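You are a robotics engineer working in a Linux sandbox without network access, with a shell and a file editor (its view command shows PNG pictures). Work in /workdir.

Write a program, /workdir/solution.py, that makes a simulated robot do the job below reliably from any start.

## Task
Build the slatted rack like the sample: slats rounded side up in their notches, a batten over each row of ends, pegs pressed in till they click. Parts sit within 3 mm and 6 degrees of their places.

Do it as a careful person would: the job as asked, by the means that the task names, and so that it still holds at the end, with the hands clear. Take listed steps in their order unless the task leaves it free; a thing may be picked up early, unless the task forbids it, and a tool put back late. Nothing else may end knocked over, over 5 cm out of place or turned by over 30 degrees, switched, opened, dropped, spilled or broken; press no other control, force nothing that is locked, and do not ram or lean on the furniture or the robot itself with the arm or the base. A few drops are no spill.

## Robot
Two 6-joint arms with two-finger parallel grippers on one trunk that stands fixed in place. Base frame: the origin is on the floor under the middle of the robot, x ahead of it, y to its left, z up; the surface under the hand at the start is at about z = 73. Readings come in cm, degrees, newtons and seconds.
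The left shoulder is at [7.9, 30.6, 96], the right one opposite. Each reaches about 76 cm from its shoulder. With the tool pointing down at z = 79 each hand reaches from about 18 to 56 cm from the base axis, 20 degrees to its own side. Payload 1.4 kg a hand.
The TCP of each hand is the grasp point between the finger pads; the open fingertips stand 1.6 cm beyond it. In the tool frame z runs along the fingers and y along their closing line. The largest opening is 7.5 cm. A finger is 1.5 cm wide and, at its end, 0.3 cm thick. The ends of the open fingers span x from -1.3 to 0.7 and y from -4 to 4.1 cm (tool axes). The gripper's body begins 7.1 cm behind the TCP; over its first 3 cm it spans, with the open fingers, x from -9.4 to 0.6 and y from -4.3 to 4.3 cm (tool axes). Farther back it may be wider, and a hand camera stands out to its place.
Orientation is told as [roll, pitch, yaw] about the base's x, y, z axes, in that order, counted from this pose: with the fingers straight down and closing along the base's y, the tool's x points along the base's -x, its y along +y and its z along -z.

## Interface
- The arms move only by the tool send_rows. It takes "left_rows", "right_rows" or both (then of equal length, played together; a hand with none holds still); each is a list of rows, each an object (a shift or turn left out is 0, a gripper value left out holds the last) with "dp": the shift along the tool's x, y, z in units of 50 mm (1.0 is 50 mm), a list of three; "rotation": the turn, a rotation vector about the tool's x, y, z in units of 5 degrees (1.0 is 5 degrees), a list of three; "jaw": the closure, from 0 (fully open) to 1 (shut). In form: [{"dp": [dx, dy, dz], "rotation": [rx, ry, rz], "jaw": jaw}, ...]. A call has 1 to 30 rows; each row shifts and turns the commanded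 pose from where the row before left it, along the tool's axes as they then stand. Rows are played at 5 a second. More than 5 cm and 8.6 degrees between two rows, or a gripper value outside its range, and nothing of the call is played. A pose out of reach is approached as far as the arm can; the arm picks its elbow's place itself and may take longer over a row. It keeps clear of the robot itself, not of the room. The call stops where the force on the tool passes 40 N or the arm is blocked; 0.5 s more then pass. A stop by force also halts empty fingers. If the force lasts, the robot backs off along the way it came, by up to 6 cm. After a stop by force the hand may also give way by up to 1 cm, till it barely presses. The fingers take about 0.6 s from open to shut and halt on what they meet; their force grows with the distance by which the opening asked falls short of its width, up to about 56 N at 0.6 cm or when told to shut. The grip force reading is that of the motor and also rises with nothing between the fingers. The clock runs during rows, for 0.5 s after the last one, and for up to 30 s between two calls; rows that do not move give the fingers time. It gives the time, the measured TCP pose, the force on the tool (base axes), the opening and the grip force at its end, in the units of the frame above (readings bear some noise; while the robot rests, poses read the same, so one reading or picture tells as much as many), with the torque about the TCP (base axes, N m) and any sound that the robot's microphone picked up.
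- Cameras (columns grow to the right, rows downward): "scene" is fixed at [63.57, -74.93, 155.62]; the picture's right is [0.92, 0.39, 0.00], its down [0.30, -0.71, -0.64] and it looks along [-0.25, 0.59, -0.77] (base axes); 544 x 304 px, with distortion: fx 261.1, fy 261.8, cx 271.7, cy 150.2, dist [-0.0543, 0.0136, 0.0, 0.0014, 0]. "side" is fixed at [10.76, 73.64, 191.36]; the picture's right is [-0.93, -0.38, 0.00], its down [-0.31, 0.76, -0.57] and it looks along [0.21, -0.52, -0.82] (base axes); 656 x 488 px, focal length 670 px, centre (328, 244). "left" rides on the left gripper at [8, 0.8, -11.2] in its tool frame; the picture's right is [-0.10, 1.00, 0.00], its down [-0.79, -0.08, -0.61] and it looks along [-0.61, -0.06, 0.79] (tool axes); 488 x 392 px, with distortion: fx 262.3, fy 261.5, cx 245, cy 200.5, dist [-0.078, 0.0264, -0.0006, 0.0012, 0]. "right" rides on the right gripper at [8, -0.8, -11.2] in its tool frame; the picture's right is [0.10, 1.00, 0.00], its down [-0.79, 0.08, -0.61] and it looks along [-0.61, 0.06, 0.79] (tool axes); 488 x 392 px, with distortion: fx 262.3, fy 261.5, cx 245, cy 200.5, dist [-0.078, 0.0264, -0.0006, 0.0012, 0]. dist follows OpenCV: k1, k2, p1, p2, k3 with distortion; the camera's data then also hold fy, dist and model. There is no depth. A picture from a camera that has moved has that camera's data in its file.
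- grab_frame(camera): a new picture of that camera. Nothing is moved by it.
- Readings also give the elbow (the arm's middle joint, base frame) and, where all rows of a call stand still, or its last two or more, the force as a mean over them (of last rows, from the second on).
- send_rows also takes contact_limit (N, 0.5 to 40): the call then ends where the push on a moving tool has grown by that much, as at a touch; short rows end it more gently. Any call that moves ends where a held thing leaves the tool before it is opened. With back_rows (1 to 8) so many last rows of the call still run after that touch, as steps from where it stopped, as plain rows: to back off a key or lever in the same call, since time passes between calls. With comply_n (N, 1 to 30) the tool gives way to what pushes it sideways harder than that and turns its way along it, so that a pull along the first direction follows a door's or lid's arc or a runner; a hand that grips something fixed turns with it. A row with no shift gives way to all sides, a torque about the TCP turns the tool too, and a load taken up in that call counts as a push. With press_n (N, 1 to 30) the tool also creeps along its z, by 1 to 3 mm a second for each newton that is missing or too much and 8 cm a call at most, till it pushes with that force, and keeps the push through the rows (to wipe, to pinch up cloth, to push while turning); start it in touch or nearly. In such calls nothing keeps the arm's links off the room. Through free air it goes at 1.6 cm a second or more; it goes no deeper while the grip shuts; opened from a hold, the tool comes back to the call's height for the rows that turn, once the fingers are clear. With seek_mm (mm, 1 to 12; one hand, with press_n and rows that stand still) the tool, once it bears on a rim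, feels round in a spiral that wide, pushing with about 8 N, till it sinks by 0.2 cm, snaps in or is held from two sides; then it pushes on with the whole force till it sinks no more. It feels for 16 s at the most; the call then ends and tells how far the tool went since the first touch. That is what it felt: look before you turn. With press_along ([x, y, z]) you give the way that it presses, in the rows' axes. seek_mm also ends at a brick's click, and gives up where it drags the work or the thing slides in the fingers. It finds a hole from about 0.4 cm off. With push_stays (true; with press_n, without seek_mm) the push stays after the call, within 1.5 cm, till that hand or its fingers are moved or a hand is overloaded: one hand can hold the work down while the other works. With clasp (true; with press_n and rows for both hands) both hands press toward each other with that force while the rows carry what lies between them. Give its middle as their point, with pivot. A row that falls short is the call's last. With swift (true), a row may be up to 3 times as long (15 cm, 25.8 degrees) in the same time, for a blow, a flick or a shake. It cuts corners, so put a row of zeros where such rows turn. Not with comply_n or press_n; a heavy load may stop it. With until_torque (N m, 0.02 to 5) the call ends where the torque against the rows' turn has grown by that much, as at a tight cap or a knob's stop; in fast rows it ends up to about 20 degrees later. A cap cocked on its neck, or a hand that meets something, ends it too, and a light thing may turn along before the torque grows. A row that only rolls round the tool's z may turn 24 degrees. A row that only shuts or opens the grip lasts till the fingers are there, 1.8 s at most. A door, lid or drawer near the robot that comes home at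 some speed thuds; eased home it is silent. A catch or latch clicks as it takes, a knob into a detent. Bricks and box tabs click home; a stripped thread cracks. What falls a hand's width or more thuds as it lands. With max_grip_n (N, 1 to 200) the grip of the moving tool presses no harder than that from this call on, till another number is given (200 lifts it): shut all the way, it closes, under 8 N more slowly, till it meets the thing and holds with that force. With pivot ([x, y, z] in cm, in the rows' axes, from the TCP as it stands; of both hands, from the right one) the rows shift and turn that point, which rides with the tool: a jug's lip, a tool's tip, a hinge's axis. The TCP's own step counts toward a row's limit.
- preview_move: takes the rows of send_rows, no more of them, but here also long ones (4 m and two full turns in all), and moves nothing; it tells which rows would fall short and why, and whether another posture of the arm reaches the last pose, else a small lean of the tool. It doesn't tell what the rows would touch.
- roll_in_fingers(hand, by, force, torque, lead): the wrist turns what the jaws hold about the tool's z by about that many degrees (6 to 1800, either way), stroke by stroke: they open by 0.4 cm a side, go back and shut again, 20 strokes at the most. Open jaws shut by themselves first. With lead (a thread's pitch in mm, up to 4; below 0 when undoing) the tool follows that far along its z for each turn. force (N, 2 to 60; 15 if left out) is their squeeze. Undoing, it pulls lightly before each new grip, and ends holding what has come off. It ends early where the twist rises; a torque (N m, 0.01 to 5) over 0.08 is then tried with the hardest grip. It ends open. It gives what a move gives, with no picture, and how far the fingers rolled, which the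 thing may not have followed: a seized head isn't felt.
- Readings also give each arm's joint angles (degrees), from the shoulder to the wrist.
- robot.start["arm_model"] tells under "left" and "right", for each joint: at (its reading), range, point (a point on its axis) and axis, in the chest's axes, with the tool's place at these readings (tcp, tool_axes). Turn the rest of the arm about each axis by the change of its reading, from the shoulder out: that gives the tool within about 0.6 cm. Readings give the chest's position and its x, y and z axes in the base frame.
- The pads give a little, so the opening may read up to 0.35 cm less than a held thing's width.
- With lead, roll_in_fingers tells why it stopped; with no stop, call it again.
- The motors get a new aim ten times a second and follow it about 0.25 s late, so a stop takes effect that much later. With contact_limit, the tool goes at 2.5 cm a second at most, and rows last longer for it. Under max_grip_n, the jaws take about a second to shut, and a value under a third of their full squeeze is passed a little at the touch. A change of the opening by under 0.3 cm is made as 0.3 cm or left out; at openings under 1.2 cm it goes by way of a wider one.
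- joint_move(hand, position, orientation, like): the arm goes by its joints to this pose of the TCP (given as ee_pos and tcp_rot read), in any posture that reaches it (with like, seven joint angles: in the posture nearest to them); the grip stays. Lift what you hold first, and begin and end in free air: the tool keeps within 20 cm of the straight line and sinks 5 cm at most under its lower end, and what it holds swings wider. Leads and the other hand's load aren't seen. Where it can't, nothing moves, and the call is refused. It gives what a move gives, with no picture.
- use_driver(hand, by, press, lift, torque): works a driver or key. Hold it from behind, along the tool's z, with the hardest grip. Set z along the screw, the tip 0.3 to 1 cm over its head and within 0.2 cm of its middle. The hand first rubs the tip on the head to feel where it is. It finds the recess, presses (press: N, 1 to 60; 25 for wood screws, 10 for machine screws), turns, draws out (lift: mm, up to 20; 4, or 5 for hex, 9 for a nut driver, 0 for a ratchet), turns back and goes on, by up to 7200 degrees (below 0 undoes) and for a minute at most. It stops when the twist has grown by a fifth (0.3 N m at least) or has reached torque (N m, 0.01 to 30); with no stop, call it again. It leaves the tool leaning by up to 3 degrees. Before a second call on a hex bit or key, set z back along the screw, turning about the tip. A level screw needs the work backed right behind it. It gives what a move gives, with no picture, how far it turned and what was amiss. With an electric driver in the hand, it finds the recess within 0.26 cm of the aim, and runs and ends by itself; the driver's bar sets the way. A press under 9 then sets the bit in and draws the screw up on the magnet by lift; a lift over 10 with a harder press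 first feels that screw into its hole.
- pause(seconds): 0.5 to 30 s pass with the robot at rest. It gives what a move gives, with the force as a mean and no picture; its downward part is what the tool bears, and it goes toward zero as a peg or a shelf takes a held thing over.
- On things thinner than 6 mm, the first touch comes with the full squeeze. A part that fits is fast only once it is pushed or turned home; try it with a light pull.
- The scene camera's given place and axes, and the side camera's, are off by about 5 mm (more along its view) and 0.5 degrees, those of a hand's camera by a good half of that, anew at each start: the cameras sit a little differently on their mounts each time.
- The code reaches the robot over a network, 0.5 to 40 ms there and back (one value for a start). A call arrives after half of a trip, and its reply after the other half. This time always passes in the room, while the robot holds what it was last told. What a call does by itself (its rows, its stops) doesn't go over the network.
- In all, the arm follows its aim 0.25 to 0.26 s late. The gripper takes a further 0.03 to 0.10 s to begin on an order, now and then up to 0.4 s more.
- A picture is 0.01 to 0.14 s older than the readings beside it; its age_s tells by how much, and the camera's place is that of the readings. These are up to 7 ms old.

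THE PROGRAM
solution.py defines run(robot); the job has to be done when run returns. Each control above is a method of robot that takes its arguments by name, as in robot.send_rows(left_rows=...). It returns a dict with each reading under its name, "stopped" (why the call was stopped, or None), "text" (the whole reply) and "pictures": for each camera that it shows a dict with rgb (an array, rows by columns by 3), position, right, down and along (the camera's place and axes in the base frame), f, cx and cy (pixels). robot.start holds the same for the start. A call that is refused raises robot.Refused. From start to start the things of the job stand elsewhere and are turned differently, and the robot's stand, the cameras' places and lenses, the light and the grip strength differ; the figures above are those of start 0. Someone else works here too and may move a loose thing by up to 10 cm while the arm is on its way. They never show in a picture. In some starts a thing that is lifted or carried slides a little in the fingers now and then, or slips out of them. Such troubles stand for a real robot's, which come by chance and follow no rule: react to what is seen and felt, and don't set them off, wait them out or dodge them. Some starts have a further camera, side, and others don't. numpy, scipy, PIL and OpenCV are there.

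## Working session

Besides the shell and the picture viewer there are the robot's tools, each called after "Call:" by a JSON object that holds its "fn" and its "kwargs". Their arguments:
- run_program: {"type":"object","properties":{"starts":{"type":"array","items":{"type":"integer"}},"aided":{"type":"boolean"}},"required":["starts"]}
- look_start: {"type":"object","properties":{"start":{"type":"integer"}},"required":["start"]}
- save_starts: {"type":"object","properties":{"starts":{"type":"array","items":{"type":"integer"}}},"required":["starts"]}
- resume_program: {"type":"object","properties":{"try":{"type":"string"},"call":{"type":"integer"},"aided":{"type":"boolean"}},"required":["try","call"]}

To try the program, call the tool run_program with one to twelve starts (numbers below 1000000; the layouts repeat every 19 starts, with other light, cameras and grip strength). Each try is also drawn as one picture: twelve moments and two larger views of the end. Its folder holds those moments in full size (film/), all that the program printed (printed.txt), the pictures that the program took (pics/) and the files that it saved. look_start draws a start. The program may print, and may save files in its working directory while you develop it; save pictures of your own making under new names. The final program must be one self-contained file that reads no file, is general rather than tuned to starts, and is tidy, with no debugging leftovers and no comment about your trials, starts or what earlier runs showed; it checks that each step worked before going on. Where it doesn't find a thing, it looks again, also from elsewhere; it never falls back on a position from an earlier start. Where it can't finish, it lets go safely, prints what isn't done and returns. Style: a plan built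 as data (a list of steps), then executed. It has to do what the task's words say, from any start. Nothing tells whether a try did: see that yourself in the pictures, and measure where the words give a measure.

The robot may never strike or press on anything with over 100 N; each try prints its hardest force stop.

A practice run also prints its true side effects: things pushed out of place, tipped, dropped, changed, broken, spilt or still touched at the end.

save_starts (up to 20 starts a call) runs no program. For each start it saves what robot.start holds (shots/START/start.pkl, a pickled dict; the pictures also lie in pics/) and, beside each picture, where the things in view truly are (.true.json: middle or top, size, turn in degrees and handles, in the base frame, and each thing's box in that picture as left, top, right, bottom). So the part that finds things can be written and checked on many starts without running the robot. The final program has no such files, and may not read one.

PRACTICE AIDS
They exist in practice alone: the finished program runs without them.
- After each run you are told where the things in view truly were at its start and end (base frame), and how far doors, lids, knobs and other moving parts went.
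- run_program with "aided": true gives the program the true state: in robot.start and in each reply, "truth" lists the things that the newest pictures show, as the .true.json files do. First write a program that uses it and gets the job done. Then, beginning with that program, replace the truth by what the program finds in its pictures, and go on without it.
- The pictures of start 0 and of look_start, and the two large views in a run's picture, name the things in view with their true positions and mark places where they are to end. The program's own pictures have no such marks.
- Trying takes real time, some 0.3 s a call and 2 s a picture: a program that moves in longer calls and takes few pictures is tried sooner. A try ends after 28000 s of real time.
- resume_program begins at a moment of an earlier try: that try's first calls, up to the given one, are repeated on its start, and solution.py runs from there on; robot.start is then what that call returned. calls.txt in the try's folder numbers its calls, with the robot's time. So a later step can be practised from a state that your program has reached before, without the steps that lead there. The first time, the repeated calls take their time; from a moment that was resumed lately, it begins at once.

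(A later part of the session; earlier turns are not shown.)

Call:
{"fn": "run_program", "kwargs": {"starts": [17,18,20,21], "aided": true}}

```text
start 17: the program ran to its end; ended at 1587 s after 921 calls; force stops 0; side effects: none; picture: runs/035_start17/film.png
truly, at the start (base frame, cm): notched rack frame middle [46.1, 8.4, 74.5], turned -92.0 degrees; wide green slat middle [36.1, 37.4, 73.6], turned -99.0 degrees; narrow pale slat middle [46.5, 53.3, 73.6], turned 83.0 degrees; narrow pale slat middle [35.4, 46.7, 73.6], turned 92.0 degrees; narrow pale slat middle [46.0, 42.6, 73.6], turned -91.0 degrees; wide green slat middle [44.4, -22.7, 73.6], turned -82.0 degrees; narrow pale slat middle [41.2, 30.6, 73.6], turned 97.0 degrees; narrow pale slat middle [46.4, -12.8, 73.6], turned -92.0 degrees; narrow pale slat middle [44.7, -17.0, 73.6], turned -90.0 degrees; wide green slat middle [42.1, -30.9, 73.6], turned 78.0 degrees; dark batten middle [26.5, 14.6, 73.5], turned -91.0 degrees; dark batten middle [31.1, 6.4, 73.5], turned -90.0 degrees; wooden peg middle [22.9, -32.6, 73.9], turned 135.0 degrees; wooden peg middle [23.3, -26.8, 73.9], turned 40.0 degrees; wooden peg middle [24.0, -21.7, 73.7], turned 70.0 degrees; wooden peg middle [21.2, -2.5, 73.7], turned -40.0 degrees
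truly, at the end (base frame, cm): notched rack frame middle [46.0, 8.6, 74.5], turned -92.0 degrees; wide green slat middle [46.5, 22.0, 75.4], turned -92.0 degrees; narrow pale slat middle [46.2, 15.3, 75.4], turned 88.0 degrees; narrow pale slat middle [46.3, 18.7, 75.4], turned 88.0 degrees; narrow pale slat middle [46.1, 12.0, 75.4], turned -92.0 degrees; wide green slat middle [46.0, 8.6, 75.4], turned -92.0 degrees; narrow pale slat middle [45.9, 5.2, 75.4], turned 88.0 degrees; narrow pale slat middle [45.8, 1.9, 75.4], turned -92.0 degrees; narrow pale slat middle [45.7, -1.4, 75.4], turned -92.0 degrees; wide green slat middle [45.6, -4.7, 75.4], turned 88.0 degrees; dark batten middle [37.4, 8.8, 76.6], turned -92.0 degrees; dark batten middle [54.5, 8.4, 76.6], turned -92.0 degrees; wooden peg middle [36.8, -7.4, 76.5], turned -105.0 degrees; wooden peg middle [23.3, -26.8, 73.9], turned 40.0 degrees; wooden peg middle [37.9, 25.2, 76.4], turned 74.0 degrees; wooden peg middle [21.2, -2.5, 73.7], turned -40.0 degrees
[stock 18: 15+0] | 126  right arm fell short| [stock 146: 3+12] | 159  left arm fell short| [stock 169: 2+13] | 170  arm was blocked (arm near robot's body)| [stock 180: 2+13] | 181  arm was blocked (arm near robot's body)| [stock 201: 2+13] | 202  arm was blocked (arm near robot's body)| [stock 222: 2+13] | 223  arm was blocked (arm near robot's body)| [stock 243: 2+13] | 244  arm was blocked (arm near robot's body)| [stock 264: 2+13] | 268  right arm fell short| [stock 288: 2+13] | 289  arm was blocked (arm near robot's body)| | 289 Not done: set_peg (far right peg), press_peg (far |

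start 18: the program ran to its end; ended at 1201 s after 630 calls; force stops 0; side effects: none; picture: runs/035_start18/film.png
truly, at the start (base frame, cm): notched rack frame middle [52.2, 0.8, 74.5], turned -95.0 degrees; wide green slat middle [51.5, 27.5, 73.6], turned -89.0 degrees; narrow pale slat middle [33.3, 28.8, 73.6], turned 37.0 degrees; narrow pale slat middle [56.7, 39.5, 73.6], turned -88.0 degrees; narrow pale slat middle [51.0, 32.9, 73.6], turned -95.0 degrees; wide green slat middle [38.3, -34.3, 73.6], turned -2.0 degrees; narrow pale slat middle [55.1, 23.4, 73.6], turned 88.0 degrees; narrow pale slat middle [62.4, -31.5, 73.6], turned 75.0 degrees; narrow pale slat middle [55.5, -20.0, 73.6], turned 89.0 degrees; wide green slat middle [54.8, -44.5, 73.6], turned 71.0 degrees; dark batten middle [31.6, 1.8, 73.5], turned -90.0 degrees; dark batten middle [36.8, -2.3, 73.5], turned -92.0 degrees; wooden peg middle [26.1, -27.4, 73.9], turned -151.0 degrees; wooden peg middle [44.3, -31.4, 73.9], turned 176.0 degrees; wooden peg middle [31.1, -46.5, 73.7], turned -154.0 degrees; wooden peg middle [25.1, -6.0, 73.5], turned -179.0 degrees
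truly, at the end (base frame, cm): notched rack frame middle [52.1, 0.8, 74.5], turned -95.0 degrees; wide green slat middle [52.2, 0.8, 75.4], turned -95.0 degrees; narrow pale slat middle [52.5, 4.2, 75.4], turned 85.0 degrees; narrow pale slat middle [53.1, 10.8, 75.4], turned -95.0 degrees; narrow pale slat middle [52.7, 7.5, 75.4], turned -95.0 degrees; wide green slat middle [53.3, 14.1, 75.4], turned -95.0 degrees; narrow pale slat middle [51.9, -2.5, 75.4], turned 85.0 degrees; narrow pale slat middle [51.4, -9.2, 75.4], turned 85.0 degrees; narrow pale slat middle [51.7, -5.9, 75.4], turned 85.0 degrees; wide green slat middle [51.1, -12.5, 75.4], turned 85.0 degrees; dark batten middle [40.1, 1.6, 75.9], turned -74.0 degrees; dark batten middle [60.5, 0.2, 76.6], turned -94.0 degrees; wooden peg middle [26.1, -27.4, 73.9], turned -151.0 degrees; wooden peg middle [62.4, -66.5, 73.9], turned -5.0 degrees; wooden peg middle [31.1, -46.5, 73.7], turned -154.0 degrees; wooden peg middle [37.1, -7.3, 73.7], turned -35.0 degrees
[stock 28: 15+0] | 125  near batten is not where it was| [stock 145: 4+11] | 146  near batten is not where it was| [stock 166: 4+11] | 167  near batten is not where it was| [stock 187: 4+11] | 188  near batten is not where it was| [stock 208: 4+11] | 210  frame is not where it was| [stock 230: 5+10] olution.py", line 2085, in work_round
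    action(bench, place)
    ~~~~~~^^^^^^^^^^^^^^
  File "solution.py", line 2162, in call
    note('place', name=step.__name__ + ' ' + what[0].name, state=state_of(bench)); step(bench, *what); pass
                                                                                   ~~~~^^^^^^^^^^^^^^
  File "solution.py", line 1552, in put_right
    pick(bench, arm, thing, grip)
    ~~~~^^^^^^^^^^^^^^^^^^^^^^^^^
  File "solution.py", line 1416, in pick
    looks = [see_loose(bench, arm, thing, 0.7)]
             ~~~~~~~~~^^^^^^^^^^^^^^^^^^^^^^^^
  File "solution.py", line 1352, in see_loose
    poses += [bench.lying(thing.kind, *thing.centre[:2], heading(thing.pose)).pose] * thing.astray
             ~~~~~~~~~~~~~~~~~~~~~~~~~~~~~~~~~~~~~~~~~~~~~~~~~~~~~~~~~~~~~~~~~~~~~~~^~~~~~~~~~~~~~
TypeError: can't multiply sequence by non-int of type 'numpy.bool'

start 20: the program ran to its end; ended at 354 s after 201 calls; force stops 0; side effects: none; picture: runs/035_start20/film.png
truly, at the start (base frame, cm): notched rack frame middle [58.3, 1.2, 74.5], turned -96.0 degrees; wide green slat middle [61.5, 27.9, 73.6], turned -89.0 degrees; narrow pale slat middle [56.1, 41.3, 73.6], turned -95.0 degrees; narrow pale slat middle [57.0, 37.0, 73.6], turned -86.0 degrees; narrow pale slat middle [58.3, 32.3, 73.6], turned -90.0 degrees; wide green slat middle [57.4, -31.2, 73.6], turned -92.0 degrees; narrow pale slat middle [59.1, 22.6, 73.6], turned -92.0 degrees; narrow pale slat middle [55.8, -20.5, 73.6], turned -95.0 degrees; narrow pale slat middle [59.3, -44.2, 73.6], turned 89.0 degrees; wide green slat middle [56.7, -38.2, 73.6], turned -83.0 degrees; dark batten middle [35.0, 10.0, 73.5], turned -89.0 degrees; dark batten middle [42.0, 1.2, 73.5],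 turned -94.0 degrees; wooden peg middle [31.5, -30.7, 73.9], turned -76.0 degrees; wooden peg middle [43.6, -37.2, 73.9], turned 29.0 degrees; wooden peg middle [44.0, -43.4, 73.7], turned -90.0 degrees; wooden peg middle [62.7, -26.7, 73.7], turned -161.0 degrees
truly, at the end (base frame, cm): notched rack frame middle [58.3, 1.2, 74.5], turned -96.0 degrees; wide green slat middle [61.5, 27.9, 73.6], turned -89.0 degrees; narrow pale slat middle [56.1, 41.3, 73.6], turned -95.0 degrees; narrow pale slat middle [57.0, 37.0, 73.6], turned -86.0 degrees; narrow pale slat middle [58.3, 32.3, 73.6], turned -90.0 degrees; wide green slat middle [57.4, -31.2, 73.6], turned -92.0 degrees; narrow pale slat middle [59.1, 22.6, 73.6], turned -92.0 degrees; narrow pale slat middle [57.3, -8.9, 75.4], turned -96.0 degrees; narrow pale slat middle [57.7, -5.5, 75.4], turned 84.0 degrees; wide green slat middle [57.0, -12.1, 75.4], turned -96.0 degrees; dark batten middle [35.0, 10.0, 73.5], turned -89.0 degrees; dark batten middle [42.0, 1.2, 73.5], turned -94.0 degrees; wooden peg middle [31.5, -30.7, 73.9], turned -76.0 degrees; wooden peg middle [43.6, -37.2, 73.9], turned 29.0 degrees; wooden peg middle [44.0, -43.4, 73.7], turned -90.0 degrees; wooden peg middle [62.7, -26.7, 73.7], turned -161.0 degrees
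[stock 18: 15+0] | 27  held thing left tool| [stock 37: 14+1] | 52  slat 3 from right does not lie in its notches| [stock 72: 13+2] olution.py", line 2085, in work_round
    action(bench, place)
    ~~~~~~^^^^^^^^^^^^^^
  File "solution.py", line 2162, in call
    note('place', name=step.__name__ + ' ' + what[0].name, state=state_of(bench)); step(bench, *what); pass
                                                                                   ~~~~^^^^^^^^^^^^^^
  File "solution.py", line 1552, in put_right
    pick(bench, arm, thing, grip)
    ~~~~^^^^^^^^^^^^^^^^^^^^^^^^^
  File "solution.py", line 1416, in pick
    looks = [see_loose(bench, arm, thing, 0.7)]
             ~~~~~~~~~^^^^^^^^^^^^^^^^^^^^^^^^
  File "solution.py", line 1352, in see_loose
    poses += [bench.lying(thing.kind, *thing.centre[:2], heading(thing.pose)).pose] * thing.astray
             ~~~~~~~~~~~~~~~~~~~~~~~~~~~~~~~~~~~~~~~~~~~~~~~~~~~~~~~~~~~~~~~~~~~~~~~^~~~~~~~~~~~~~
TypeError: can't multiply sequence by non-int of type 'numpy.bool'

start 21: the program ran to its end; ended at 2399 s after 1316 calls; force stops 0; side effects: um ring1 was pushed out of place; um white1 was pushed out of place; picture: runs/035_start21/film.png
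truly, at the start (base frame, cm): notched rack frame middle [51.5, 0.0, 74.5], turned -90.0 degrees; wide green slat middle [50.9, 26.4, 73.6], turned -90.0 degrees; narrow pale slat middle [56.3, 41.0, 73.6], turned -95.0 degrees; narrow pale slat middle [52.3, 36.2, 73.6], turned -89.0 degrees; narrow pale slat middle [54.2, 31.2, 73.6], turned -83.0 degrees; wide green slat middle [52.5, -31.7, 73.6], turned -89.0 degrees; narrow pale slat middle [51.8, 21.0, 73.6], turned -97.0 degrees; narrow pale slat middle [63.1, -20.5, 73.6], turned -92.0 degrees; narrow pale slat middle [53.7, -27.7, 73.6], turned -92.0 degrees; wide green slat middle [55.7, -35.6, 73.6], turned -90.0 degrees; dark batten middle [27.9, -17.3, 73.5], turned 93.0 degrees; dark batten middle [37.1, 14.2, 73.5], turned -94.0 degrees; wooden peg middle [40.0, -44.7, 73.9], turned 180.0 degrees; wooden peg middle [64.6, -41.4, 73.9], turned -62.0 degrees; wooden peg middle [34.6, -17.4, 73.7], turned -83.0 degrees; wooden peg middle [40.5, -36.7, 73.7], turned -31.0 degrees
truly, at the end (base frame, cm): notched rack frame middle [51.2, 0.2, 74.5], turned -90.0 degrees; wide green slat middle [51.1, 13.6, 75.4], turned -90.0 degrees; narrow pale slat middle [51.1, 10.3, 75.4], turned -90.0 degrees; narrow pale slat middle [51.2, 6.9, 75.4], turned -90.0 degrees; narrow pale slat middle [51.2, 3.6, 75.4], turned -90.0 degrees; wide green slat middle [51.2, 0.2, 75.4], turned -90.0 degrees; narrow pale slat middle [51.2, -3.2, 75.4], turned -90.0 degrees; narrow pale slat middle [51.2, -6.5, 75.4], turned -90.0 degrees; narrow pale slat middle [51.2, -9.9, 75.4], turned -90.0 degrees; wide green slat middle [51.2, -13.2, 75.4], turned -90.0 degrees; dark batten middle [59.8, 0.2, 76.6], turned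 90.0 degrees; dark batten middle [42.6, 0.2, 76.6], turned 90.0 degrees; wooden peg middle [59.8, -16.1, 76.4], turned -166.0 degrees; wooden peg middle [59.7, 16.5, 76.6], turned -165.0 degrees; wooden peg middle [42.6, -16.1, 76.3], turned -75.0 degrees; wooden peg middle [42.5, 16.5, 76.4], turned 81.0 degrees
[stock 18: 15+0] | 26  pale slat is not where it was| [stock 46: 14+1] | 168  right arm does not reach| [stock 178: 2+13] | 190  right arm does not reach| [stock 200: 2+13] | 209  right arm does not reach| [stock 219: 1+14] | 231  far left peg is out of reach| [stock 241: 0+15] | 242  far left peg is not in its hole| [stock 262: 1+14] | 266  right arm is held back| [stock 286: 1+14] | 290  fingers missed peg| [stock 300: 1+14] | 304  peg is not where it was| [stock 324: 1+14] | 328  fingers missed peg| [stock 348: 1+14] | 352  fingers missed peg| [stock 372: 1+14] | 376  right arm fell short| | 376 Not done: set_peg (far left peg), press_peg (far l|
```

```bash
cd /workdir && cat src/d_arm.py
```

```text
# ---------------------------------------------------------------- the arms

JOINTS = [0, 1, 3, 4, 5, 6]      # of the seven angles in a reading, those that move


class Chain:
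    """The kinematics of one arm, as its motors tell them."""

    def __init__(self, model, chest):
        self.home = np.radians(model["at"])[JOINTS]
        self.limits = np.radians(model["range"])[JOINTS].T
        self.points = apply(chest, np.array(model["point"])[JOINTS])
        axes = np.array(model["axis"])[JOINTS] @ chest[:3, :3].T
        self.axes = axes / norm(axes, axis=1, keepdims=True)
        self.tool = chest @ pose(squared_up(np.array(model["tool_axes"]).T), model["tcp"])
        self.screws = np.zeros((6, 4, 4))
        for screw, point, axis in zip(self.screws, self.points, self.axes):
            screw[:3, :3], screw[:3, 3] = np.cross(np.eye(3), axis), np.cross(point, axis)

    def links(self, q):
        angle = (q - self.home)[:, None, None]
        steps = np.eye(4) + np.sin(angle) * self.screws
        steps += (1 - np.cos(angle)) * (self.screws @ self.screws)
        return np.array(list(itertools.accumulate(steps, np.matmul)))

    def forward(self, q):
        return self.links(q)[-1] @ self.tool

    def jacobian(self, q):
        """The tool's pose and how it shifts and turns with each joint."""
        links = self.links(q)
        tool = links[-1] @ self.tool
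        axes = (links[:, :3, :3] @ self.axes[:, :, None])[..., 0]
        points = (links[:, :3, :3] @ self.points[:, :, None])[..., 0] + links[:, :3, 3]
        return tool, np.vstack([np.cross(axes, tool[:3, 3] - points).T, axes.T])

    def solve(self, target, q):
        """The joint angles for a pose, sought from q, and by how much they miss it."""
        weight = np.array([1, 1, 1, 15, 15, 15])
        for _ in range(30):
            tool, jacobian = self.jacobian(q)
            rotation = cv2.Rodrigues(target[:3, :3] @ tool[:3, :3].T)[0][:, 0]
            error = np.r_[target[:3, 3] - tool[:3, 3], rotation] * weight
            jacobian = jacobian * weight[:, None]
            step = np.linalg.solve(jacobian.T @ jacobian + 0.3 * np.eye(6), jacobian.T @ error)
            last, q = q, np.clip(q + step * min(1, 0.4 / (abs(step).max() + 1e-12)), *self.limits)
            if abs(q - last).max() < 2e-5:
                break
        return q, norm(error)


class Errors:
    """How the true joints and camera differ from the readings: learnt from pictures."""

    DOUBT = np.r_[np.radians([0.6, 0.6, 0.6, 2, 2, 3]),      # joint offsets
                  0.3, 0.3, 0.3, np.radians([0.4] * 3),      # camera mount
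                  np.radians([0.05, 0.08, 0.3, 0.1])]        # give of three joints, play of the first
    USUAL = np.r_[np.zeros(12), np.radians([0.06, 0.06, 0.35, -0.15])]

    def __init__(self, chain, mount):
        self.chain, self.given_mount, self.values = chain, mount, self.USUAL

    def weight_torques(self, q):
        links = self.chain.links(q)
        points = (links[:, :3, :3] @ self.chain.points[:, :, None])[..., 0] + links[:, :3, 3]
        axis = links[1, :3, :3] @ self.chain.axes[1]
        hand = apply(links[-1] @ self.chain.tool, (-3, 0, -8))
        centres = np.array([points[1] + points[2], points[2] + points[3], points[3] + hand]) / 2
        centres, weights = np.vstack([centres, hand]), np.array([14, 10, 8, 9]) / 100
        lever = np.cross((0, 0, -1), axis)
        signs = self.chain.axes[1:4] @ self.chain.axes[1]
        return signs * [weights[i:] @ (centres[i:] - points[i + 1]) @ lever for i in range(3)]

    def joint_errors(self, q, drive, values):
        errors = values[:6].copy()
        errors[1:4] += values[12:15] * self.weight_torques(q)
        errors[0] += values[15] * drive
        return errors

    def tool(self, q, drive=0.0, values=None):
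        values = self.values if values is None else values
        return self.chain.forward(q + self.joint_errors(q, drive, values))

    def mount(self, values=None):
        return self.given_mount @ twist((self.values if values is None else values)[6:12])


FRICTION = np.radians([0.25, 0.75, 0.55, 0.42, 0.42, 0.38])
USUAL_LEAD = np.array([-FRICTION, FRICTION])
STIFFNESS = np.array([8000, 8000, 8000, 1000, 1000, 1000])       # N cm per radian
MOST_BEND = np.array([0.14, 0.165, 0.11, 0.125])                 # more counts as a blocked arm
WRIST_BEND, MOST_SLANT = 0.08, 0.3                               # radians; N per N
BRISK, EASY, SLOW = 1.0, 0.5, 0.12


def within(tolerance, one, other, points):
    """Whether the points of a body agree between two poses, to a tolerance for each axis."""
    return norm((apply(one, points) - apply(other, points)) / tolerance, axis=1).max() < 1


class Arm:
    """One arm: its readings (q), its commanded joint angles (aim) and what it holds (load)."""

    def __init__(self, robot, side):
        start = robot.start
        self.robot, self.side, self.sign = robot, side, 1 if side == "left" else -1
        chest = pose(squared_up(np.array(start["chest axes"]).T), start["chest position"])
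        self.chain = Chain(start["arm_model"][side], chest)
        self.parking = hand_pose((29, 36 * self.sign, 99), lean=8)
        self.q, self.drive, self.clicked = self.chain.home, 0.0, False
        self.read(start)
        picture = robot.grab_frame(camera=side)["pictures"][side]
        mount = inverse(self.chain.forward(self.q)) @ camera_pose(picture)
        self.errors = Errors(self.chain, mount)
        self.aim, self.lead = None, USUAL_LEAD
        self.load, self.origin, self.tried = None, None, []

    def read(self, reply):
        angles = Rotation.from_euler("xyz", reply[f"{self.side}_tcp_rot"], degrees=True)
        self.note_tool(pose(angles.as_matrix(), reply[f"{self.side}_ee_pos"]) @ FINGERS_DOWN,
                       np.radians(reply[f"{self.side}_joint angles"])[JOINTS])
        self.opening, self.reply = reply[f"{self.side}_opening"], reply
        self.clicked |= bool(re.search("heard:.*(snap|click)", reply["text"]))

    def note_tool(self, tool, angles):
        """Refines the joint angles by the tool's reading, and follows the first joint's play."""
        last, self.q = self.q, self.chain.solve(tool, angles)[0]
        self.drive = np.clip(self.drive + (self.q[0] - last[0]) / -Errors.USUAL[15], -1, 1)

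    @property
    def tool(self):
        return self.errors.tool(self.q, self.drive)

    def joints_for(self, target):
        """The readings at which the tool is truly at a pose, or None if it is out of reach."""
        offset = apply(target, (-4.4, 0, -16.6)) - self.chain.points[0]
        bearing = np.arctan2(offset[1], offset[0])
        ahead = target @ FINGERS_DOWN
        roll = (bearing - np.arctan2(-ahead[0, 1], ahead[1, 1]) + np.pi) % (2 * np.pi) - np.pi
        if norm(offset[:2]) > 62 or abs(roll) > 2.4:
            return None
        guess = np.array([-self.sign * bearing, 0.5, 1.6, 0.8, np.pi / 2, -self.sign * roll])
        q, miss = self.chain.solve(target, guess)
        q = q - self.errors.joint_errors(q, 0, self.errors.values)
        return q if miss < 0.02 and self.slack(q) > 0 else None

    def slack(self, q):
        """How many degrees the joints are from their limits and the elbow from being straight."""
        (low, high), both = self.chain.limits, np.array([q, q + self.errors.values[:6]])
        return np.degrees(min((both - low).min(), (high - both).min(), (q[2] - 0.27) / 2)) - 3

    def send(self, rows, **options):
        self.read(self.robot.send_rows(**{f"{self.side}_rows": rows}, **options))
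        if self.reply["stopped"] or re.search("out of reach|short", self.reply["text"]):
            self.aim = None
            raise Setback(self.reply["stopped"] or f"the {self.side} arm fell short")

    def play(self, aims, pace, opening=None, rows_per_call=30):
        """Takes the command through these joint angles, easing into and out of each."""
        rows, limits = [], np.array([4, 0.14]) * pace
        for last, aim in zip([self.aim, *aims], aims):
            for count in itertools.count(1):
                shares = (1 - np.cos(np.linspace(0, np.pi, count + 1))) / 2
                poses = [self.chain.forward(last + (aim - last) * share) for share in shares]
                steps = np.array([untwist(inverse(a) @ b) for a, b in zip(poses, poses[1:])])
                if (norm(steps.reshape(-1, 2, 3), axis=2) < limits).all():
                    break
            rows += [{"dp": list(s[:3] / 5), "rotation": list(np.degrees(s[3:]) / 5)} for s in steps]
        if opening is not None:
            rows[0]["jaw"] = 1 - opening / FULL_OPENING
        self.aim = aims[-1]
        for i in range(0, len(rows), rows_per_call):
            self.send(rows[i:i + rows_per_call])

    def reach(self, goals, pace, opening=None, touching=False):
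        """Leads the joints to these goals in turn, commanding them beyond by what friction holds.

        What they then still lack teaches the lead for next time, unless the hand touches a thing.
        """
        play = self.errors.values[15] * np.eye(6)[0]
        aims, last, drive = [], self.q, self.drive
        for goal in goals:
            way = np.clip((goal - last - play * drive) / 0.001, -1, 1)
            drive += abs(way[0]) * (np.sign(way[0]) - drive)
            lead = self.lead.mean(0) + way * (self.lead[1] - self.lead[0]) / 2
            aims += [last + lead, goal - play * drive + lead]
            last = goal - play * drive
        self.play(aims, pace, opening)
        lack, high = last - self.q, (self.tool - self.errors.tool(goals[-1]))[2, 3]
        propped = high > 0.5 and self.reply[f"{self.side}_ft_force"][2] > 6
        if abs(lack).max() > 0.2 or not touching and (abs(lack).max() > 0.08 or propped):
            self.aim = None
            raise Setback(f"the {self.side} arm is held back")
        if not touching:
            lead = self.lead + lack.clip(-0.01, 0.01) * (0.45 + 0.15 * np.array([-way, way]))
            self.lead = lead.clip(USUAL_LEAD - 0.02, USUAL_LEAD + 0.02)

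    def move(self, targets, pace=SLOW, **options):
        """Moves the tool through poses that lie a few centimetres apart at the most."""
        goals = [self.joints_for(target) for target in targets]
        if any(goal is None for goal in goals):
            raise Setback(f"the {self.side} arm does not reach")
        self.reach(goals, pace, **options)

    def settle(self, target, points, tolerance):
        """Moves on to a pose till these points (in tool axes) read within the tolerance."""
        for _ in range(4):
            if not within(tolerance, self.tool, target, points):
                self.move([target])

    def bend(self, q, point, force):
        """By how much the soft joints must be overdriven to push down with a point of the tool.

        Where the wrist is too weak for that, the push slants a little along the hand.
        """
        tool, jacobian = self.chain.jacobian(q)
        moves = jacobian[:3] + np.cross(jacobian[3:].T, tool[:3, :3] @ point).T
        out = np.cross(jacobian[3:, 1], (0, 0, 1)) @ moves / STIFFNESS
        down = -force * moves[2] / STIFFNESS
        slant = (np.clip(down[3], -WRIST_BEND, WRIST_BEND) - down[3]) / out[3]
        return down + out * np.clip(slant, -MOST_SLANT * force, MOST_SLANT * force)

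    def strength(self, q, point):
        """The hardest push in a posture that does not count as a blocked arm."""
        return next(force for force in range(32, 0, -1)
                    if (abs(self.bend(q, point, force)[:4]) < MOST_BEND).all())

    def push(self, point, force):
        bend = self.bend(self.q, point, force)
        aim = self.q + self.lead.mean(0) + np.tanh(bend / FRICTION) * FRICTION + bend
        self.play([aim], 0.2, rows_per_call=3)

    def grip(self, opening, **options):
        still = {"dp": [0, 0, 0]}
        self.send([{**still, "jaw": 1 - opening / FULL_OPENING}, still, still], **options)

    def go_by_joints(self, tool):
        """Moves through free air to a pose as it reads, after which the command is known."""
        angles = Rotation.from_matrix((tool @ FINGERS_DOWN)[:3, :3]).as_euler("xyz", degrees=True)
        self.read(self.robot.joint_move(hand=self.side, position=list(tool[:3, 3]),
                                        orientation=list(angles),
                                        like=self.reply[f"{self.side}_joint angles"]))
        self.aim = self.chain.solve(tool, self.q)[0]

    def back_off(self, height):
        """Rises into free air and takes up the command anew, as after a stop."""
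        rise = int(height - self.tool[2, 3])
        if rise > 0:
            rows = [{"dp": list(self.tool[2, :3] / 5)}] * rise
            self.read(self.robot.send_rows(**{f"{self.side}_rows": rows}))
        bending = max(0, 0.8 - self.q[2]) * np.array([0, -0.5, 1, -0.5, 0, 0])
        try:
            self.go_by_joints(self.chain.forward(self.q + bending))
        except self.robot.Refused:
            self.go_by_joints(self.parking)

    def look(self):
        picture = self.robot.grab_frame(camera=self.side)["pictures"][self.side]
        self.note_tool(camera_pose(picture) @ inverse(self.errors.given_mount), self.q)
        return Sight(self, picture)


class Sight(View):
    """A hand camera's view, with the readings that it was taken at."""

    def __init__(self, arm, picture):
        super().__init__(picture, None)
        self.arm, self.q, self.drive, self.opening = arm, arm.q, arm.drive, arm.opening
        self.place()

    def place(self):
        self.tool, mount = self.arm.errors.tool(self.q, self.drive), self.arm.errors.mount()
        self.pose = self.tool @ mount
        hand = finger_solids(self.opening, FINGER) + [PALM]
        self.hidden = self.cover([apply(inverse(mount), solid) for solid in hand])
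```

```bash
cd /workdir && cat src/e_bench.py src/x_dev.py
```

```text
# ---------------------------------------------------------------- the bench

class Place:
    """Where a part belongs, in the frame's axes."""

    def __init__(self, name, kind, where, rests_on=()):
        self.name, self.kind, self.pose, self.rests_on = name, kind, where, rests_on


SLAT_PLACES = [Place(f"slat {i + 1} from the right", kind, shift(0, y, NOTCH_FLOOR))
               for i, (kind, y) in enumerate(zip(PATTERN, NOTCH_Y))]
ROWS, SIDES = {"far": HOLE_X, "near": -HOLE_X}, {"right": -HOLE_Y, "left": HOLE_Y}
BATTEN_PLACES = [Place(f"{row} batten", "batten", shift(x, 0, FRAME_TOP) @ turn("z", 90), SLAT_PLACES)
                 for row, x in ROWS.items()]
PEG_PLACES = [Place(f"{row} {side} peg", "peg",
                    shift(x, y, FRAME_TOP + BATTEN_TOP + PEG_HEAD) @ turn("y", 90), [batten])
              for batten, (row, x) in zip(BATTEN_PLACES, ROWS.items()) for side, y in SIDES.items()]
PLACES = SLAT_PLACES + BATTEN_PLACES + PEG_PLACES
RACK = Place("rack", "frame", np.eye(4))

TABLE_GUESS, WORK_AREA, CHART_CELL, CLUTTER_HEIGHT = 73.0, ((12, 85), (-70, 70)), 0.5, 4.0
FRAME_BARS = [((x, -17.6, 0), (x + 2.8, 17.6, FRAME_TOP)) for x in (-10, 7.2)]
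FRAME_BARS += [((-10, y, 0), (10, y + 2.55, FRAME_TOP)) for y in (-17.6, 15.05)]
SAMPLE = [((x, -21, 0), (35, 21, top)) for x, top in ((11.5, 7), (15, 13), (19, 25))]


def skin(low, high, gap=1.6):
    """Points all over the faces of a box."""
    points = box(*(np.linspace(a, b, int((b - a) / gap) + 2) for a, b in zip(low, high)))
    return points[(np.isclose(points, low) | np.isclose(points, high)).any(1)]


HAND_BODY = np.vstack([skin((-9.4, -4.4, -13), (0.6, 4.4, -7)), skin((-9, -3.5, -27), (0, 3.5, -13), 4),
                       skin((7, -2.2, -13.1), (9.8, 2.2, -10.3)), skin((1, -1, -13), (6, 1, -11))])
ONE_FINGER = Shape(finger_solids(0, FINGER)[:len(FINGER) - 1], (1, 1, 1), gap=0.6)


def finger_points(opening):
    points = np.vstack([ONE_FINGER.points, ONE_FINGER.corners]) + (0, opening / 2, 0)
    return np.vstack([points, points * (1, -1, 1)])


def cells(points):
    """The indices of these points in the charts of the work area."""
    low, high = np.transpose(WORK_AREA)
    return tuple(((points[:, :2].clip(low, high - 1) - low) / CHART_CELL).round().astype(int).T)


class Room:
    """The obstacles on the bench as they stand now, but for those that are meant to be touched."""

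    def __init__(self, bench, without=()):
        boxes = [(bench.frame.pose, *bounds) for bounds in FRAME_BARS if bench.frame not in without]
        boxes += [(bench.site, *bounds) for bounds in SAMPLE]
        boxes += [(thing.pose, thing.shape.corners.min(0), thing.shape.corners.max(0))
                  for thing in bench.things(without) if thing.kind != "frame"]
        poses, lows, highs = map(np.array, zip(*boxes))
        self.inverses = np.array([inverse(where) for where in poses])
        self.middles, self.halves = (highs + lows)[:, None] / 2, (highs - lows)[:, None] / 2
        self.table, self.clutter = bench.table, bench.clutter

    def solid_gap(self, points):
        """How far the nearest of these points is from a known thing."""
        local = points @ self.inverses[:, :3, :3].transpose(0, 2, 1) + self.inverses[:, None, :3, 3]
        beyond = abs(local - self.middles) - self.halves
        return (norm(beyond.clip(0), axis=2) + beyond.max(2).clip(None, 0)).min()

    def clutter_gap(self, points):
        """How far the nearest of these points is from what may be some other thing."""
        over = points[:, 2] - self.table - CLUTTER_HEIGHT
        return np.maximum(self.clutter[cells(points)], over).min()

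    def gap(self, tool, opening, load=None):
        """The clearance of a hand with what it holds."""
        points = [HAND_BODY, finger_points(opening)]
        if load:
            points.append(apply(load.pose, load.shape.points[::4]))
        points = apply(tool, np.vstack(points))
        return min(self.solid_gap(points), self.clutter_gap(points), points[:, 2].min() - self.table)


class Bench:
    """All that is known of the work: the frame, the parts built into it and the loose ones."""

    def __init__(self, robot):
        self.arms = [Arm(robot, "right"), Arm(robot, "left")]
        self.frame, self.built, self.loose, self.clicked = None, {}, [], set()
        self.table, self.site, self.outline = TABLE_GUESS, None, None
        self.clutter = np.full(floor_grid(WORK_AREA, CHART_CELL, 0).shape[:2], np.inf)
        self.mirages = []

    def things(self, without=()):
        built = [Thing(place.kind, self.frame.pose @ where)
                 for place, where in self.built.items() if place not in without]
        return [thing for thing in (self.frame, *built, *self.loose) if thing and thing not in without]

    def level_frame(self):
        """Forgets the tilt that the frame seemed to have from the last hand pose."""
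        self.frame.pose = self.lying("frame", *self.frame.centre[:2], heading(self.frame.pose)).pose

    def lying(self, kind, x, y, yaw):
        """A thing of this kind as it would lie on the table."""
        rest = shift(z=0.96) @ turn("y", 6) if kind == "peg" else np.eye(4)
        return Thing(kind, shift(x, y, self.table) @ turn("z", yaw) @ rest)

    def resting(self, kind, x, y, yaw, without=()):
        """A thing of this kind as it would lie on, or lean against, the known things."""
        (low, high), eye = SHAPES[kind].bounds[0], np.array([x, y, self.table + 1000])
        under = box(np.linspace(low[0], high[0], 40) * 0.97, (low[1] / 2, high[1] / 2), [-1000])
        tops = 1000 * (1 - paint(self.things(without), eye, apply(turn("z", yaw), under))[0])
        slopes = np.linspace(-0.3, 0.3, 61) * (kind != "peg")
        lifts = (tops.clip(0) - slopes[:, None] * under[:, 0]).max(1)
        best = (lifts + 0.5 * abs(slopes)).argmin()
        tilt = turn("y", -np.degrees(np.arctan(slopes[best])))
        where = shift(z=lifts[best]) @ self.lying(kind, x, y, yaw).pose @ tilt
        return Thing(kind, where, astray=lifts[best] > 0.3 or self.is_in_frame(where[:3, 3]))

    def is_in_frame(self, point):
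        return (abs(apply(inverse(self.frame.pose), point)[:2]) < FRAME_HALF).all()


# ---------------------------------------------------------------- getting about

MARGIN = 1.5


def route(room, arm, start, end, opening, detours=5):
    """Joint angles that lead from start to end, with detours over whatever is in the way."""
    def gap(q):
        return room.gap(arm.errors.tool(q), opening, arm.load)

    path = np.linspace(start, end, 3 + int(abs(end - start).max() / 0.04))
    gaps = np.array([gap(q) for q in path])
    if gaps.min() > min(MARGIN, gaps[0], gaps[-1]) - 0.3:
        return [end]
    tool = arm.errors.tool(path[gaps.argmin()])
    inward = np.r_[arm.chain.points[0, :2] - tool[:2, 3], 0]
    for length, share in itertools.product((2, 4, 6, 9, 12, 16, 20) if detours else (), (0, 0.5, 1)):
        via = arm.joints_for(shift(*length * (share * inward / norm(inward) + (0, 0, 1))) @ tool)
        if via is not None and gap(via) > MARGIN + 1:
            return (route(room, arm, start, via, opening, detours - 1)
                    + route(room, arm, via, end, opening, detours - 1))
    raise Setback(f"no free way for the {arm.side} arm")


def travel(bench, arm, target, opening=None):
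    """Takes an arm to a pose in free air, after parking the other one."""
    for other in bench.arms:
        if other is not arm and norm(other.tool[:3, 3] - other.parking[:3, 3]) > 8:
            way = route(Room(bench), other, other.q, other.joints_for(other.parking), other.opening)
            other.reach(way, BRISK)
    goal = arm.joints_for(target)
    if goal is None:
        raise Setback(f"the {arm.side} arm does not reach")
    way = route(Room(bench), arm, arm.q, goal, max(arm.opening, opening or 0))
    arm.reach(way, EASY if arm.load else BRISK, opening)


# ---------------------------------------------------------------- taking stock

LOOKOUTS = [[((27, 42, 95), 10, 3), ((42, 46, 97), 10, 12), ((54, 33, 96), 0, 28),
             ((40, 14, 97), -10, 12), ((27, 13, 95), -10, 3)],
            [((25, 52, 96), 35, 8), ((52, 50, 96), -10, 28), ((40, 30, 100), 0, 15),
             ((36, 2, 98), -30, 15), ((24, 22, 94), -25, 0)]]
GAUGING = [((-12, 8, 13), 0, 15), ((-10, 14, 10), -25, 45), ((-8, 16, 13), -70, 15),
           ((-9, 20, 16), -35, 8)]
FIT_FLOOR = np.r_[[0.03] * 3, np.radians([0.12] * 3)]
SURE = 0.72


def sided(arm, position, yaw, lean):
    """A pose that is given for the left hand, mirrored for the right one."""
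    return hand_pose(np.multiply(position, (1, arm.sign, 1)), yaw * arm.sign, lean)


def look_around(bench, lookouts):
    sights = []
    for arm in bench.arms:
        for lookout in lookouts:
            arm.reach([arm.joints_for(sided(arm, *lookout))], BRISK, opening=0)
            sights.append(arm.look())
        arm.reach([arm.joints_for(arm.parking)], BRISK)
    return sights


def weigh(sight, seen, floor):
    """A sighting for the calibration: the thing's pose in camera axes and the weights of it."""
    spread = np.linalg.inv(seen.certainty + 1e-6 * np.eye(6)) + np.diag(floor ** 2)
    return sight, seen.kind, inverse(sight.pose) @ seen.pose, np.linalg.cholesky(np.linalg.inv(spread)).T


def calibrate(bench, sightings):
    """Finds the errors of the arms, and the frame's pose, with which all sightings agree."""
    start = shift(*bench.frame.centre[:2], TABLE_GUESS) @ turn("z", heading(bench.frame.pose))

    def unpack(x):
        values = Errors.USUAL + x[4:].reshape(2, -1) * Errors.DOUBT
        return dict(zip(bench.arms, values)), start @ twist([*x[:3], 0, 0, x[3]])

    def misfit(x):
        values, frame = unpack(x)
        parts = [x[2:3], x[4:]]
        for sight, kind, seen, weights in sightings:
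            errors, own = sight.arm.errors, values[sight.arm]
            thing = inverse(errors.tool(sight.q, sight.drive, own)) @ frame if kind == "frame" else np.eye(4)
            parts.append(weights @ untwist(inverse(errors.mount(own) @ seen) @ thing))
        return np.concatenate(parts)

    guess = [(arm.errors.values - Errors.USUAL) / Errors.DOUBT for arm in bench.arms]
    best = least_squares(misfit, np.r_[np.zeros(4), np.ravel(guess)], loss="soft_l1", f_scale=2.5, max_nfev=15)
    values, bench.frame.pose = unpack(best.x)
    bench.table = bench.frame.centre[2]
    for arm in bench.arms:
        arm.errors.values = values[arm]


def held_things(sight):
    load = sight.arm.load
    return [Thing(load.kind, sight.tool @ load.pose)] if load else []


def fit_frame(bench, sight, guess, doubt, reach, riding=()):
    """Fits the frame from a guess of its pose, together with the parts at the riding places."""
    parts = {place: Thing(place.kind, guess @ where) for place, where in bench.built.items()}
    riders = [parts.pop(place) for place in riding if place in parts]
    others = [*parts.values(), *bench.loose, *held_things(sight)]
    return fit([sight], Thing("frame", guess), others, doubt, reach, riders)


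def seek_frame(bench, sight, doubt):
    """The frame as one sight shows it: where it was, or else wherever its colour is."""
    def guesses():
        if bench.frame:
            yield bench.frame.pose
        for lift in (0, -3, 3) if doubt > 0.5 else [0]:
            for x, y, yaw, _ in spot([sight], [likeness(sight, "frame")], "frame", [],
                                     bench.table + 2.5 + lift, ((30, 75), (-30, 30)), 1):
                yield shift(z=lift) @ bench.lying("frame", x, y, yaw).pose

    fits = (fit_frame(bench, sight, guess, doubt * np.repeat([1, 3], 3), 14 * doubt + 4)
            for guess in guesses())
    return best_of(fits, 0.6) or Thing("frame", np.eye(4))


def find_frame(bench, sights, doubt, least):
    """Looks for the frame in each sight by itself; gives the sights with what they show."""
    found = [(sight, seek_frame(bench, sight, doubt)) for sight in sights]
    found = [(sight, seen) for sight, seen in found if seen.score > least]
    if not found:
        raise Setback("the frame is not to be seen")
    bench.frame = Thing("frame", best_of(seen for _, seen in found).pose)
    return found


def anchored(bench, sights):
    """Finds the frame anew; gives the sights that show it, placed so that they agree on it."""
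    found = find_frame(bench, sights, 0.4, 0.25)
    bench.level_frame()
    found = [(sight, seen) for sight, seen in found if norm(seen.centre - bench.frame.centre) < 1]
    for sight, seen in found:
        sight.pose = bench.frame.pose @ inverse(seen.pose) @ sight.pose
    return [sight for sight, _ in found]


def gauge_arms(bench, sights):
    """Calibrates both arms from these sights and from close looks at the frame and the fingers."""
    sightings = [weigh(sight, seen, FIT_FLOOR) for sight, seen in find_frame(bench, sights, 1, 0.5)]
    calibrate(bench, sightings)
    for arm, near_frame in itertools.product(bench.arms, GAUGING):
        bench.site = bench.frame.pose
        target = shift(*bench.frame.centre) @ sided(arm, *near_frame)
        q = arm.joints_for(target)
        if q is None or arm.slack(q) < 6 or Room(bench).gap(target, FULL_OPENING) < 3:
            continue
        travel(bench, arm, target, FULL_OPENING)
        sight = arm.look()
        frame = seek_frame(bench, sight, 1)
        sight.hidden = sight.cover([])
        tips = fit([sight], Thing("fingertips", sight.tool), [], np.repeat([0.3, 0.4], 3), 14)
        sightings += [weigh(sight, seen, FIT_FLOOR * looseness)
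                      for seen, looseness in ((frame, 1), (tips, 2)) if seen.score > 0.5]
        calibrate(bench, sightings)
    for arm in bench.arms:
        if sum(sight.arm is arm and kind == "frame" for sight, kind, *_ in sightings) < 3:
            raise Setback(f"the {arm.side} camera sees too little of the frame")


def best_sights(sights, thing):
    """The two sights that should show a thing best."""
    def merit(sight):
        corners = apply(inverse(sight.pose) @ thing.pose, thing.shape.corners)
        return sight.shows(corners).mean() ** 3 / norm(corners.mean(0))

    return sorted(sights, key=merit)[-2:]


def best_fit(sights, thing, others, doubt, reach):
    """A thing as it is fitted in the better of its two best sights, if it has its hue there."""
    fits = []
    for sight in best_sights(sights, thing):
        fits.append(fit([sight], thing, others, doubt, reach))
        fits[-1].score *= min(1, 2 * presence(sight, fits[-1], others))
    return best_of(fits)


def lying_doubt(thing, slip):
    """How far a loose thing may be from where it is thought to be."""
    height, roll, tilt = (0.5, 5, 2) if thing.astray else (0.3, 0.7, 0.7)
    return slip, slip, height, roll, 6 if thing.kind == "peg" else tilt, 10 * slip


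def likely_poses(bench, place):
    """The poses in which a part that was built in may be found, the likeliest first."""
    poses = [bench.built[place]]
    if place.kind == "peg":
        return poses + [shift(z=height) @ place.pose for height in (0, 0.6, 1.2, 1.7)]
    if place.kind == "batten":
        poses.append(place.pose)
        for angle, sign, end in itertools.product(np.arange(3.5, 22, 3.5), (1, -1), SIDES.values()):
            poses.append(place.pose @ shift(end) @ turn("z", sign * angle) @ shift(-end))
    return poses


def see_built(bench, sights, place, doubt, reach, least=0.3):
    """Notes how a part lies at its place; tells whether it was seen there."""
    others = bench.things([place]) + held_things(sights[0])
    guesses = (Thing(place.kind, bench.frame.pose @ where) for where in likely_poses(bench, place))
    seen = best_of((best_fit(sights, guess, others, doubt, reach) for guess in guesses), 0.65)
    note("built", name=place.name, score=seen.score)
    if seen.score > least:
        bench.built[place] = inverse(bench.frame.pose) @ seen.pose
    return seen.score > least


CHECKS = {"batten": ((0.4, 0.4, 0.03, 0.1, 0.1, 1.5), 10), "peg": ((0.2, 0.1, 0.1, 1, 1, 1), 7)}
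SLAT_CHECK = (0.1, 0.07, 0.1, 1, 0.3, 0.2), 4


def check_built_parts(bench, sights):
    """Looks at the parts that were built in, and strikes off those that are free and gone."""
    for place in [place for place in PLACES if place in bench.built and place not in bench.clicked]:
        held = any(place in other.rests_on for other in bench.built)
        if not see_built(bench, sights, place, *CHECKS.get(place.kind, SLAT_CHECK)) and not held:
            del bench.built[place]


def chart_colour(bench, sights):
    """Where the work area shows something coloured that is not a known part."""
    grid = floor_grid(WORK_AREA, CHART_CELL, bench.table + 1.5)
    tints = [norm(hues(sight.image) - TABLE_HUE, axis=2) - 0.45 for sight in sights]
    charts = np.array([chart(*pair, grid, bench.things()) for pair in zip(sights, tints)])
    return ((charts > 0).sum(0) > 2 * (charts < 0).sum(0)).astype(np.uint8)


def chart_clutter(bench, sights):
    """Maps how far each spot of the table is outside of the things that are no parts."""
    coloured = cv2.morphologyEx(chart_colour(bench, sights), cv2.MORPH_OPEN, np.ones((4, 4)))
    inside, outside = (cv2.distanceTransform(m, cv2.DIST_L2, 3) for m in (coloured, 1 - coloured))
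    bench.clutter = (outside - inside) * CHART_CELL


def loose_guesses(bench, sights, kind, most):
    """Where things of a kind seem to lie: on the table and, once work has begun, on the frame."""
    known, maps = bench.things(), [likeness(sight, kind) for sight in sights]
    for *where, likelihood in spot(sights, maps, kind, known, bench.table + 0.8, WORK_AREA, most):
        yield bench.lying(kind, *where), likelihood
    if bench.outline is not None:
        maps = [novelty(sight, kind, known) for sight in sights]
        region = bench.frame.centre[:2, None] + ((-30, 25), (-38, 38))
        for height in bench.table + np.array([2.2, 3.7, 5]):
            for *where, likelihood in spot(sights, maps, kind, [], height, region, most):
                guess = bench.resting(kind, *where)
                if guess.astray and abs(guess.centre[2] + 0.6 - height) < 1.1:
                    yield guess, likelihood


def list_loose_parts(bench, sights):
    """Lists as many things of each kind as are still wanted, scored by how sure they are."""
    crowded = cv2.blur(chart_colour(bench, sights).astype(np.float32), (15, 15))
    for kind in ("batten", "green slat", "pale slat", "peg"):
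        wanted, found = sum(p.kind == kind and p not in bench.built for p in PLACES), []
        for guess, likelihood in loose_guesses(bench, sights, kind, 2 * wanted + 1) if wanted else ():
            behind, aside, _ = apply(inverse(bench.site), guess.centre)
            if crowded[cells(guess.centre[None])] > 0.8 or (behind > 11.5 and abs(aside) < 21):
                continue
            seen = best_fit(sights, guess, bench.things(), lying_doubt(guess, 1), 7)
            note("spotted", kind=kind, at=guess.centre, likelihood=likelihood, score=seen.score)
            misled = sum(is_same(old, seen, 2) for old in bench.mirages)
            found.append(Thing(kind, seen.pose, likelihood * (0.5 + seen.score) * 0.75 ** misled,
                               guess.astray))
        for thing in sorted(found, key=lambda thing: -thing.score):
            if wanted and thing.score > 0.4 and not any(is_same(thing, t, 1.2) for t in bench.loose):
                bench.loose.append(thing)
                wanted -= 1


def is_same(one, other, tolerance):
    apart = apply(inverse(one.pose), other.centre) / (1 if one.kind == "peg" else 3, 1, 1)
    return one.kind == other.kind and norm(apart) < tolerance


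def mark_strays(bench):
    """Marks the loose parts that overlap others; a batten squarely on the slats counts as laid."""
    for thing in sorted(bench.loose, key=lambda thing: -thing.centre[0]):
        resting = bench.resting(thing.kind, *thing.centre[:2], heading(thing.pose), [thing])
        if resting.astray and not thing.astray:
            thing.pose, thing.astray = resting.pose, True
        holes = apply(inverse(bench.frame.pose) @ thing.pose, BATTEN_HOLES)
        free = [place for place in BATTEN_PLACES if place not in bench.built]
        if thing.kind == "batten" and all(place in bench.built for place in SLAT_PLACES):
            if (abs(abs(holes) - (0, HOLE_Y, FRAME_TOP)) < (10.5, 2, 0.6)).all():
                bench.loose.remove(thing)
                move_holes(bench, free[0], holes[holes[:, 1].argsort()])


def take_stock(bench):
    """Looks the table over, from other places too if need be, till all parts are surely found."""
    sights = []
    for lookouts in LOOKOUTS:
        sights += look_around(bench, lookouts)
        bench.loose = []
        if bench.outline is None:
            gauge_arms(bench, sights)
        for sight in sights:
            sight.place()
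        check_built_parts(bench, anchored(bench, sights))
        list_loose_parts(bench, sights)
        mark_strays(bench)
        chart_clutter(bench, sights)
        sure = [thing for thing in bench.loose if thing.score > SURE]
        if bench.outline is None:
            corners = np.vstack([apply(t.pose, t.shape.corners) for t in (bench.frame, *sure)])
            bench.outline = ConvexHull(corners[:, :2]).equations
        if len(sure) + len(bench.built) == len(PLACES):
            return
import pickle, time, traceback
LOG, SHOTS = [], [0]
def note(tag, **kw):
    LOG.append(dict(tag=tag, shot=SHOTS[0], **kw))
def dump():
    pickle.dump(LOG, open('log.pkl', 'wb'))
_look, _fit, _send, _reach = Arm.look, fit, Arm.send, Arm.reach
def look(self):
    s = _look(self); SHOTS[0] += 1; s.number = SHOTS[0]
    note('look', real=time.time(), side=self.side, q=s.q, drive=s.drive, opening=s.opening, truth=self.reply.get('truth'))
    return s
def fit(views, thing, others, doubt, reach, riders=()):
    v = views[0]; seen = _fit(views, thing, others, doubt, reach, riders)
    note('fit', number=v.number, side=v.arm.side, view=v.pose, mount=v.arm.errors.mount(), opening=v.opening, kind=thing.kind, guess=thing.pose, pose=seen.pose,
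         score=seen.score, certainty=seen.certainty, others=[(o.kind, o.pose) for o in others], doubt=doubt, reach=reach, riders=[(o.kind, o.pose) for o in riders])
    return seen
def send(self, rows, **options):
    try: _send(self, rows, **options)
    finally:
        r = self.reply; text = [l for l in r['text'].split('\n') if not l.startswith(('left_', 'right_', 'chest', 'clock', 'stops so far'))]
        note('send', side=self.side, rows=len(rows), clock=r['clock'], q=self.q, aim=self.aim, tool=self.tool, opening=self.opening, force=r[self.side + '_ft_force'], text=text, truth=r.get('truth'))
def reach(self, goals, pace, opening=None, touching=False):
    q0 = self.q; _reach(self, goals, pace, opening, touching)
    note('reach', side=self.side, q0=q0, goal=goals[-1], q=self.q, drive=self.drive, lead=self.lead.copy(), pace=pace, touching=touching, miss=self.tool[:3, 3] - self.errors.tool(goals[-1])[:3, 3])
Arm.look, Arm.send, Arm.reach = look, send, reach
CALLS, STATE = [0], None
class Counting:
    def __init__(self, robot): self.robot, self.start, self.Refused = robot, robot.start, robot.Refused
    def __getattr__(self, name):
        def call(**kw):
            CALLS[0] += 1; return getattr(self.robot, name)(**kw)
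        return call
def state_of(b):
    return dict(call=CALLS[0], arms=[(a.errors.values, a.lead.copy(), a.drive) for a in b.arms], frame=b.frame.pose, built={p.name: w for p, w in b.built.items()}, loose=[(t.kind, t.pose) for t in b.loose], table=b.table, outline=b.outline, clicked=[p.name for p in b.clicked], site=b.site)
_Bench, _stock, _run, _print = Bench, take_stock, run, print
def Bench(robot):
    b = _Bench(robot)
    if STATE:
        named = {p.name: p for p in PLACES}
        for a, (values, lead, drive) in zip(b.arms, STATE['arms']): a.errors.values, a.lead, a.drive = values, lead, drive
        b.frame, b.built = Thing('frame', STATE['frame']), {named[n]: w for n, w in STATE['built'].items()}
        b.clicked = {named[n] for n in STATE.get('clicked', [])}
        b.loose, b.table, b.outline = [Thing(*t) for t in STATE['loose']], STATE['table'], STATE['outline']
        b.site = STATE.get('site', STATE['frame'])
    return b
def take_stock(bench):
    _stock(bench)
    note('stock', table=bench.table, clutter=bench.clutter, things=[(t.kind, t.pose, t.score, t.astray) for t in bench.things()], errors=[a.errors.values for a in bench.arms])
    _print(f'[stock {SHOTS[0]}: {len(bench.loose)}+{len(bench.built)}]', end=' ')
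def logged(step):
    def call(bench, *what):
        note('place', name=step.__name__ + ' ' + what[0].name, state=state_of(bench)); step(bench, *what); pass
    call.__name__ = step.__name__; return call
PLAN = [(logged(step), *what) for step, *what in PLAN]
def print(*a):
    note('setback', why=' '.join(map(str, a))); _print('|', SHOTS[0], *[str(x).replace('Setback:', '').replace('the ', '')[-200:].split('; commanded')[0].split('hand): ')[-1][:50] for x in a], end='| ')
def run(robot):
    note('start', start=robot.start); CALLS[0] = STATE['call'] if STATE else 0
    try: _run(Counting(robot))
    except Exception: _print(traceback.format_exc()[-900:])
    finally: dump()
```

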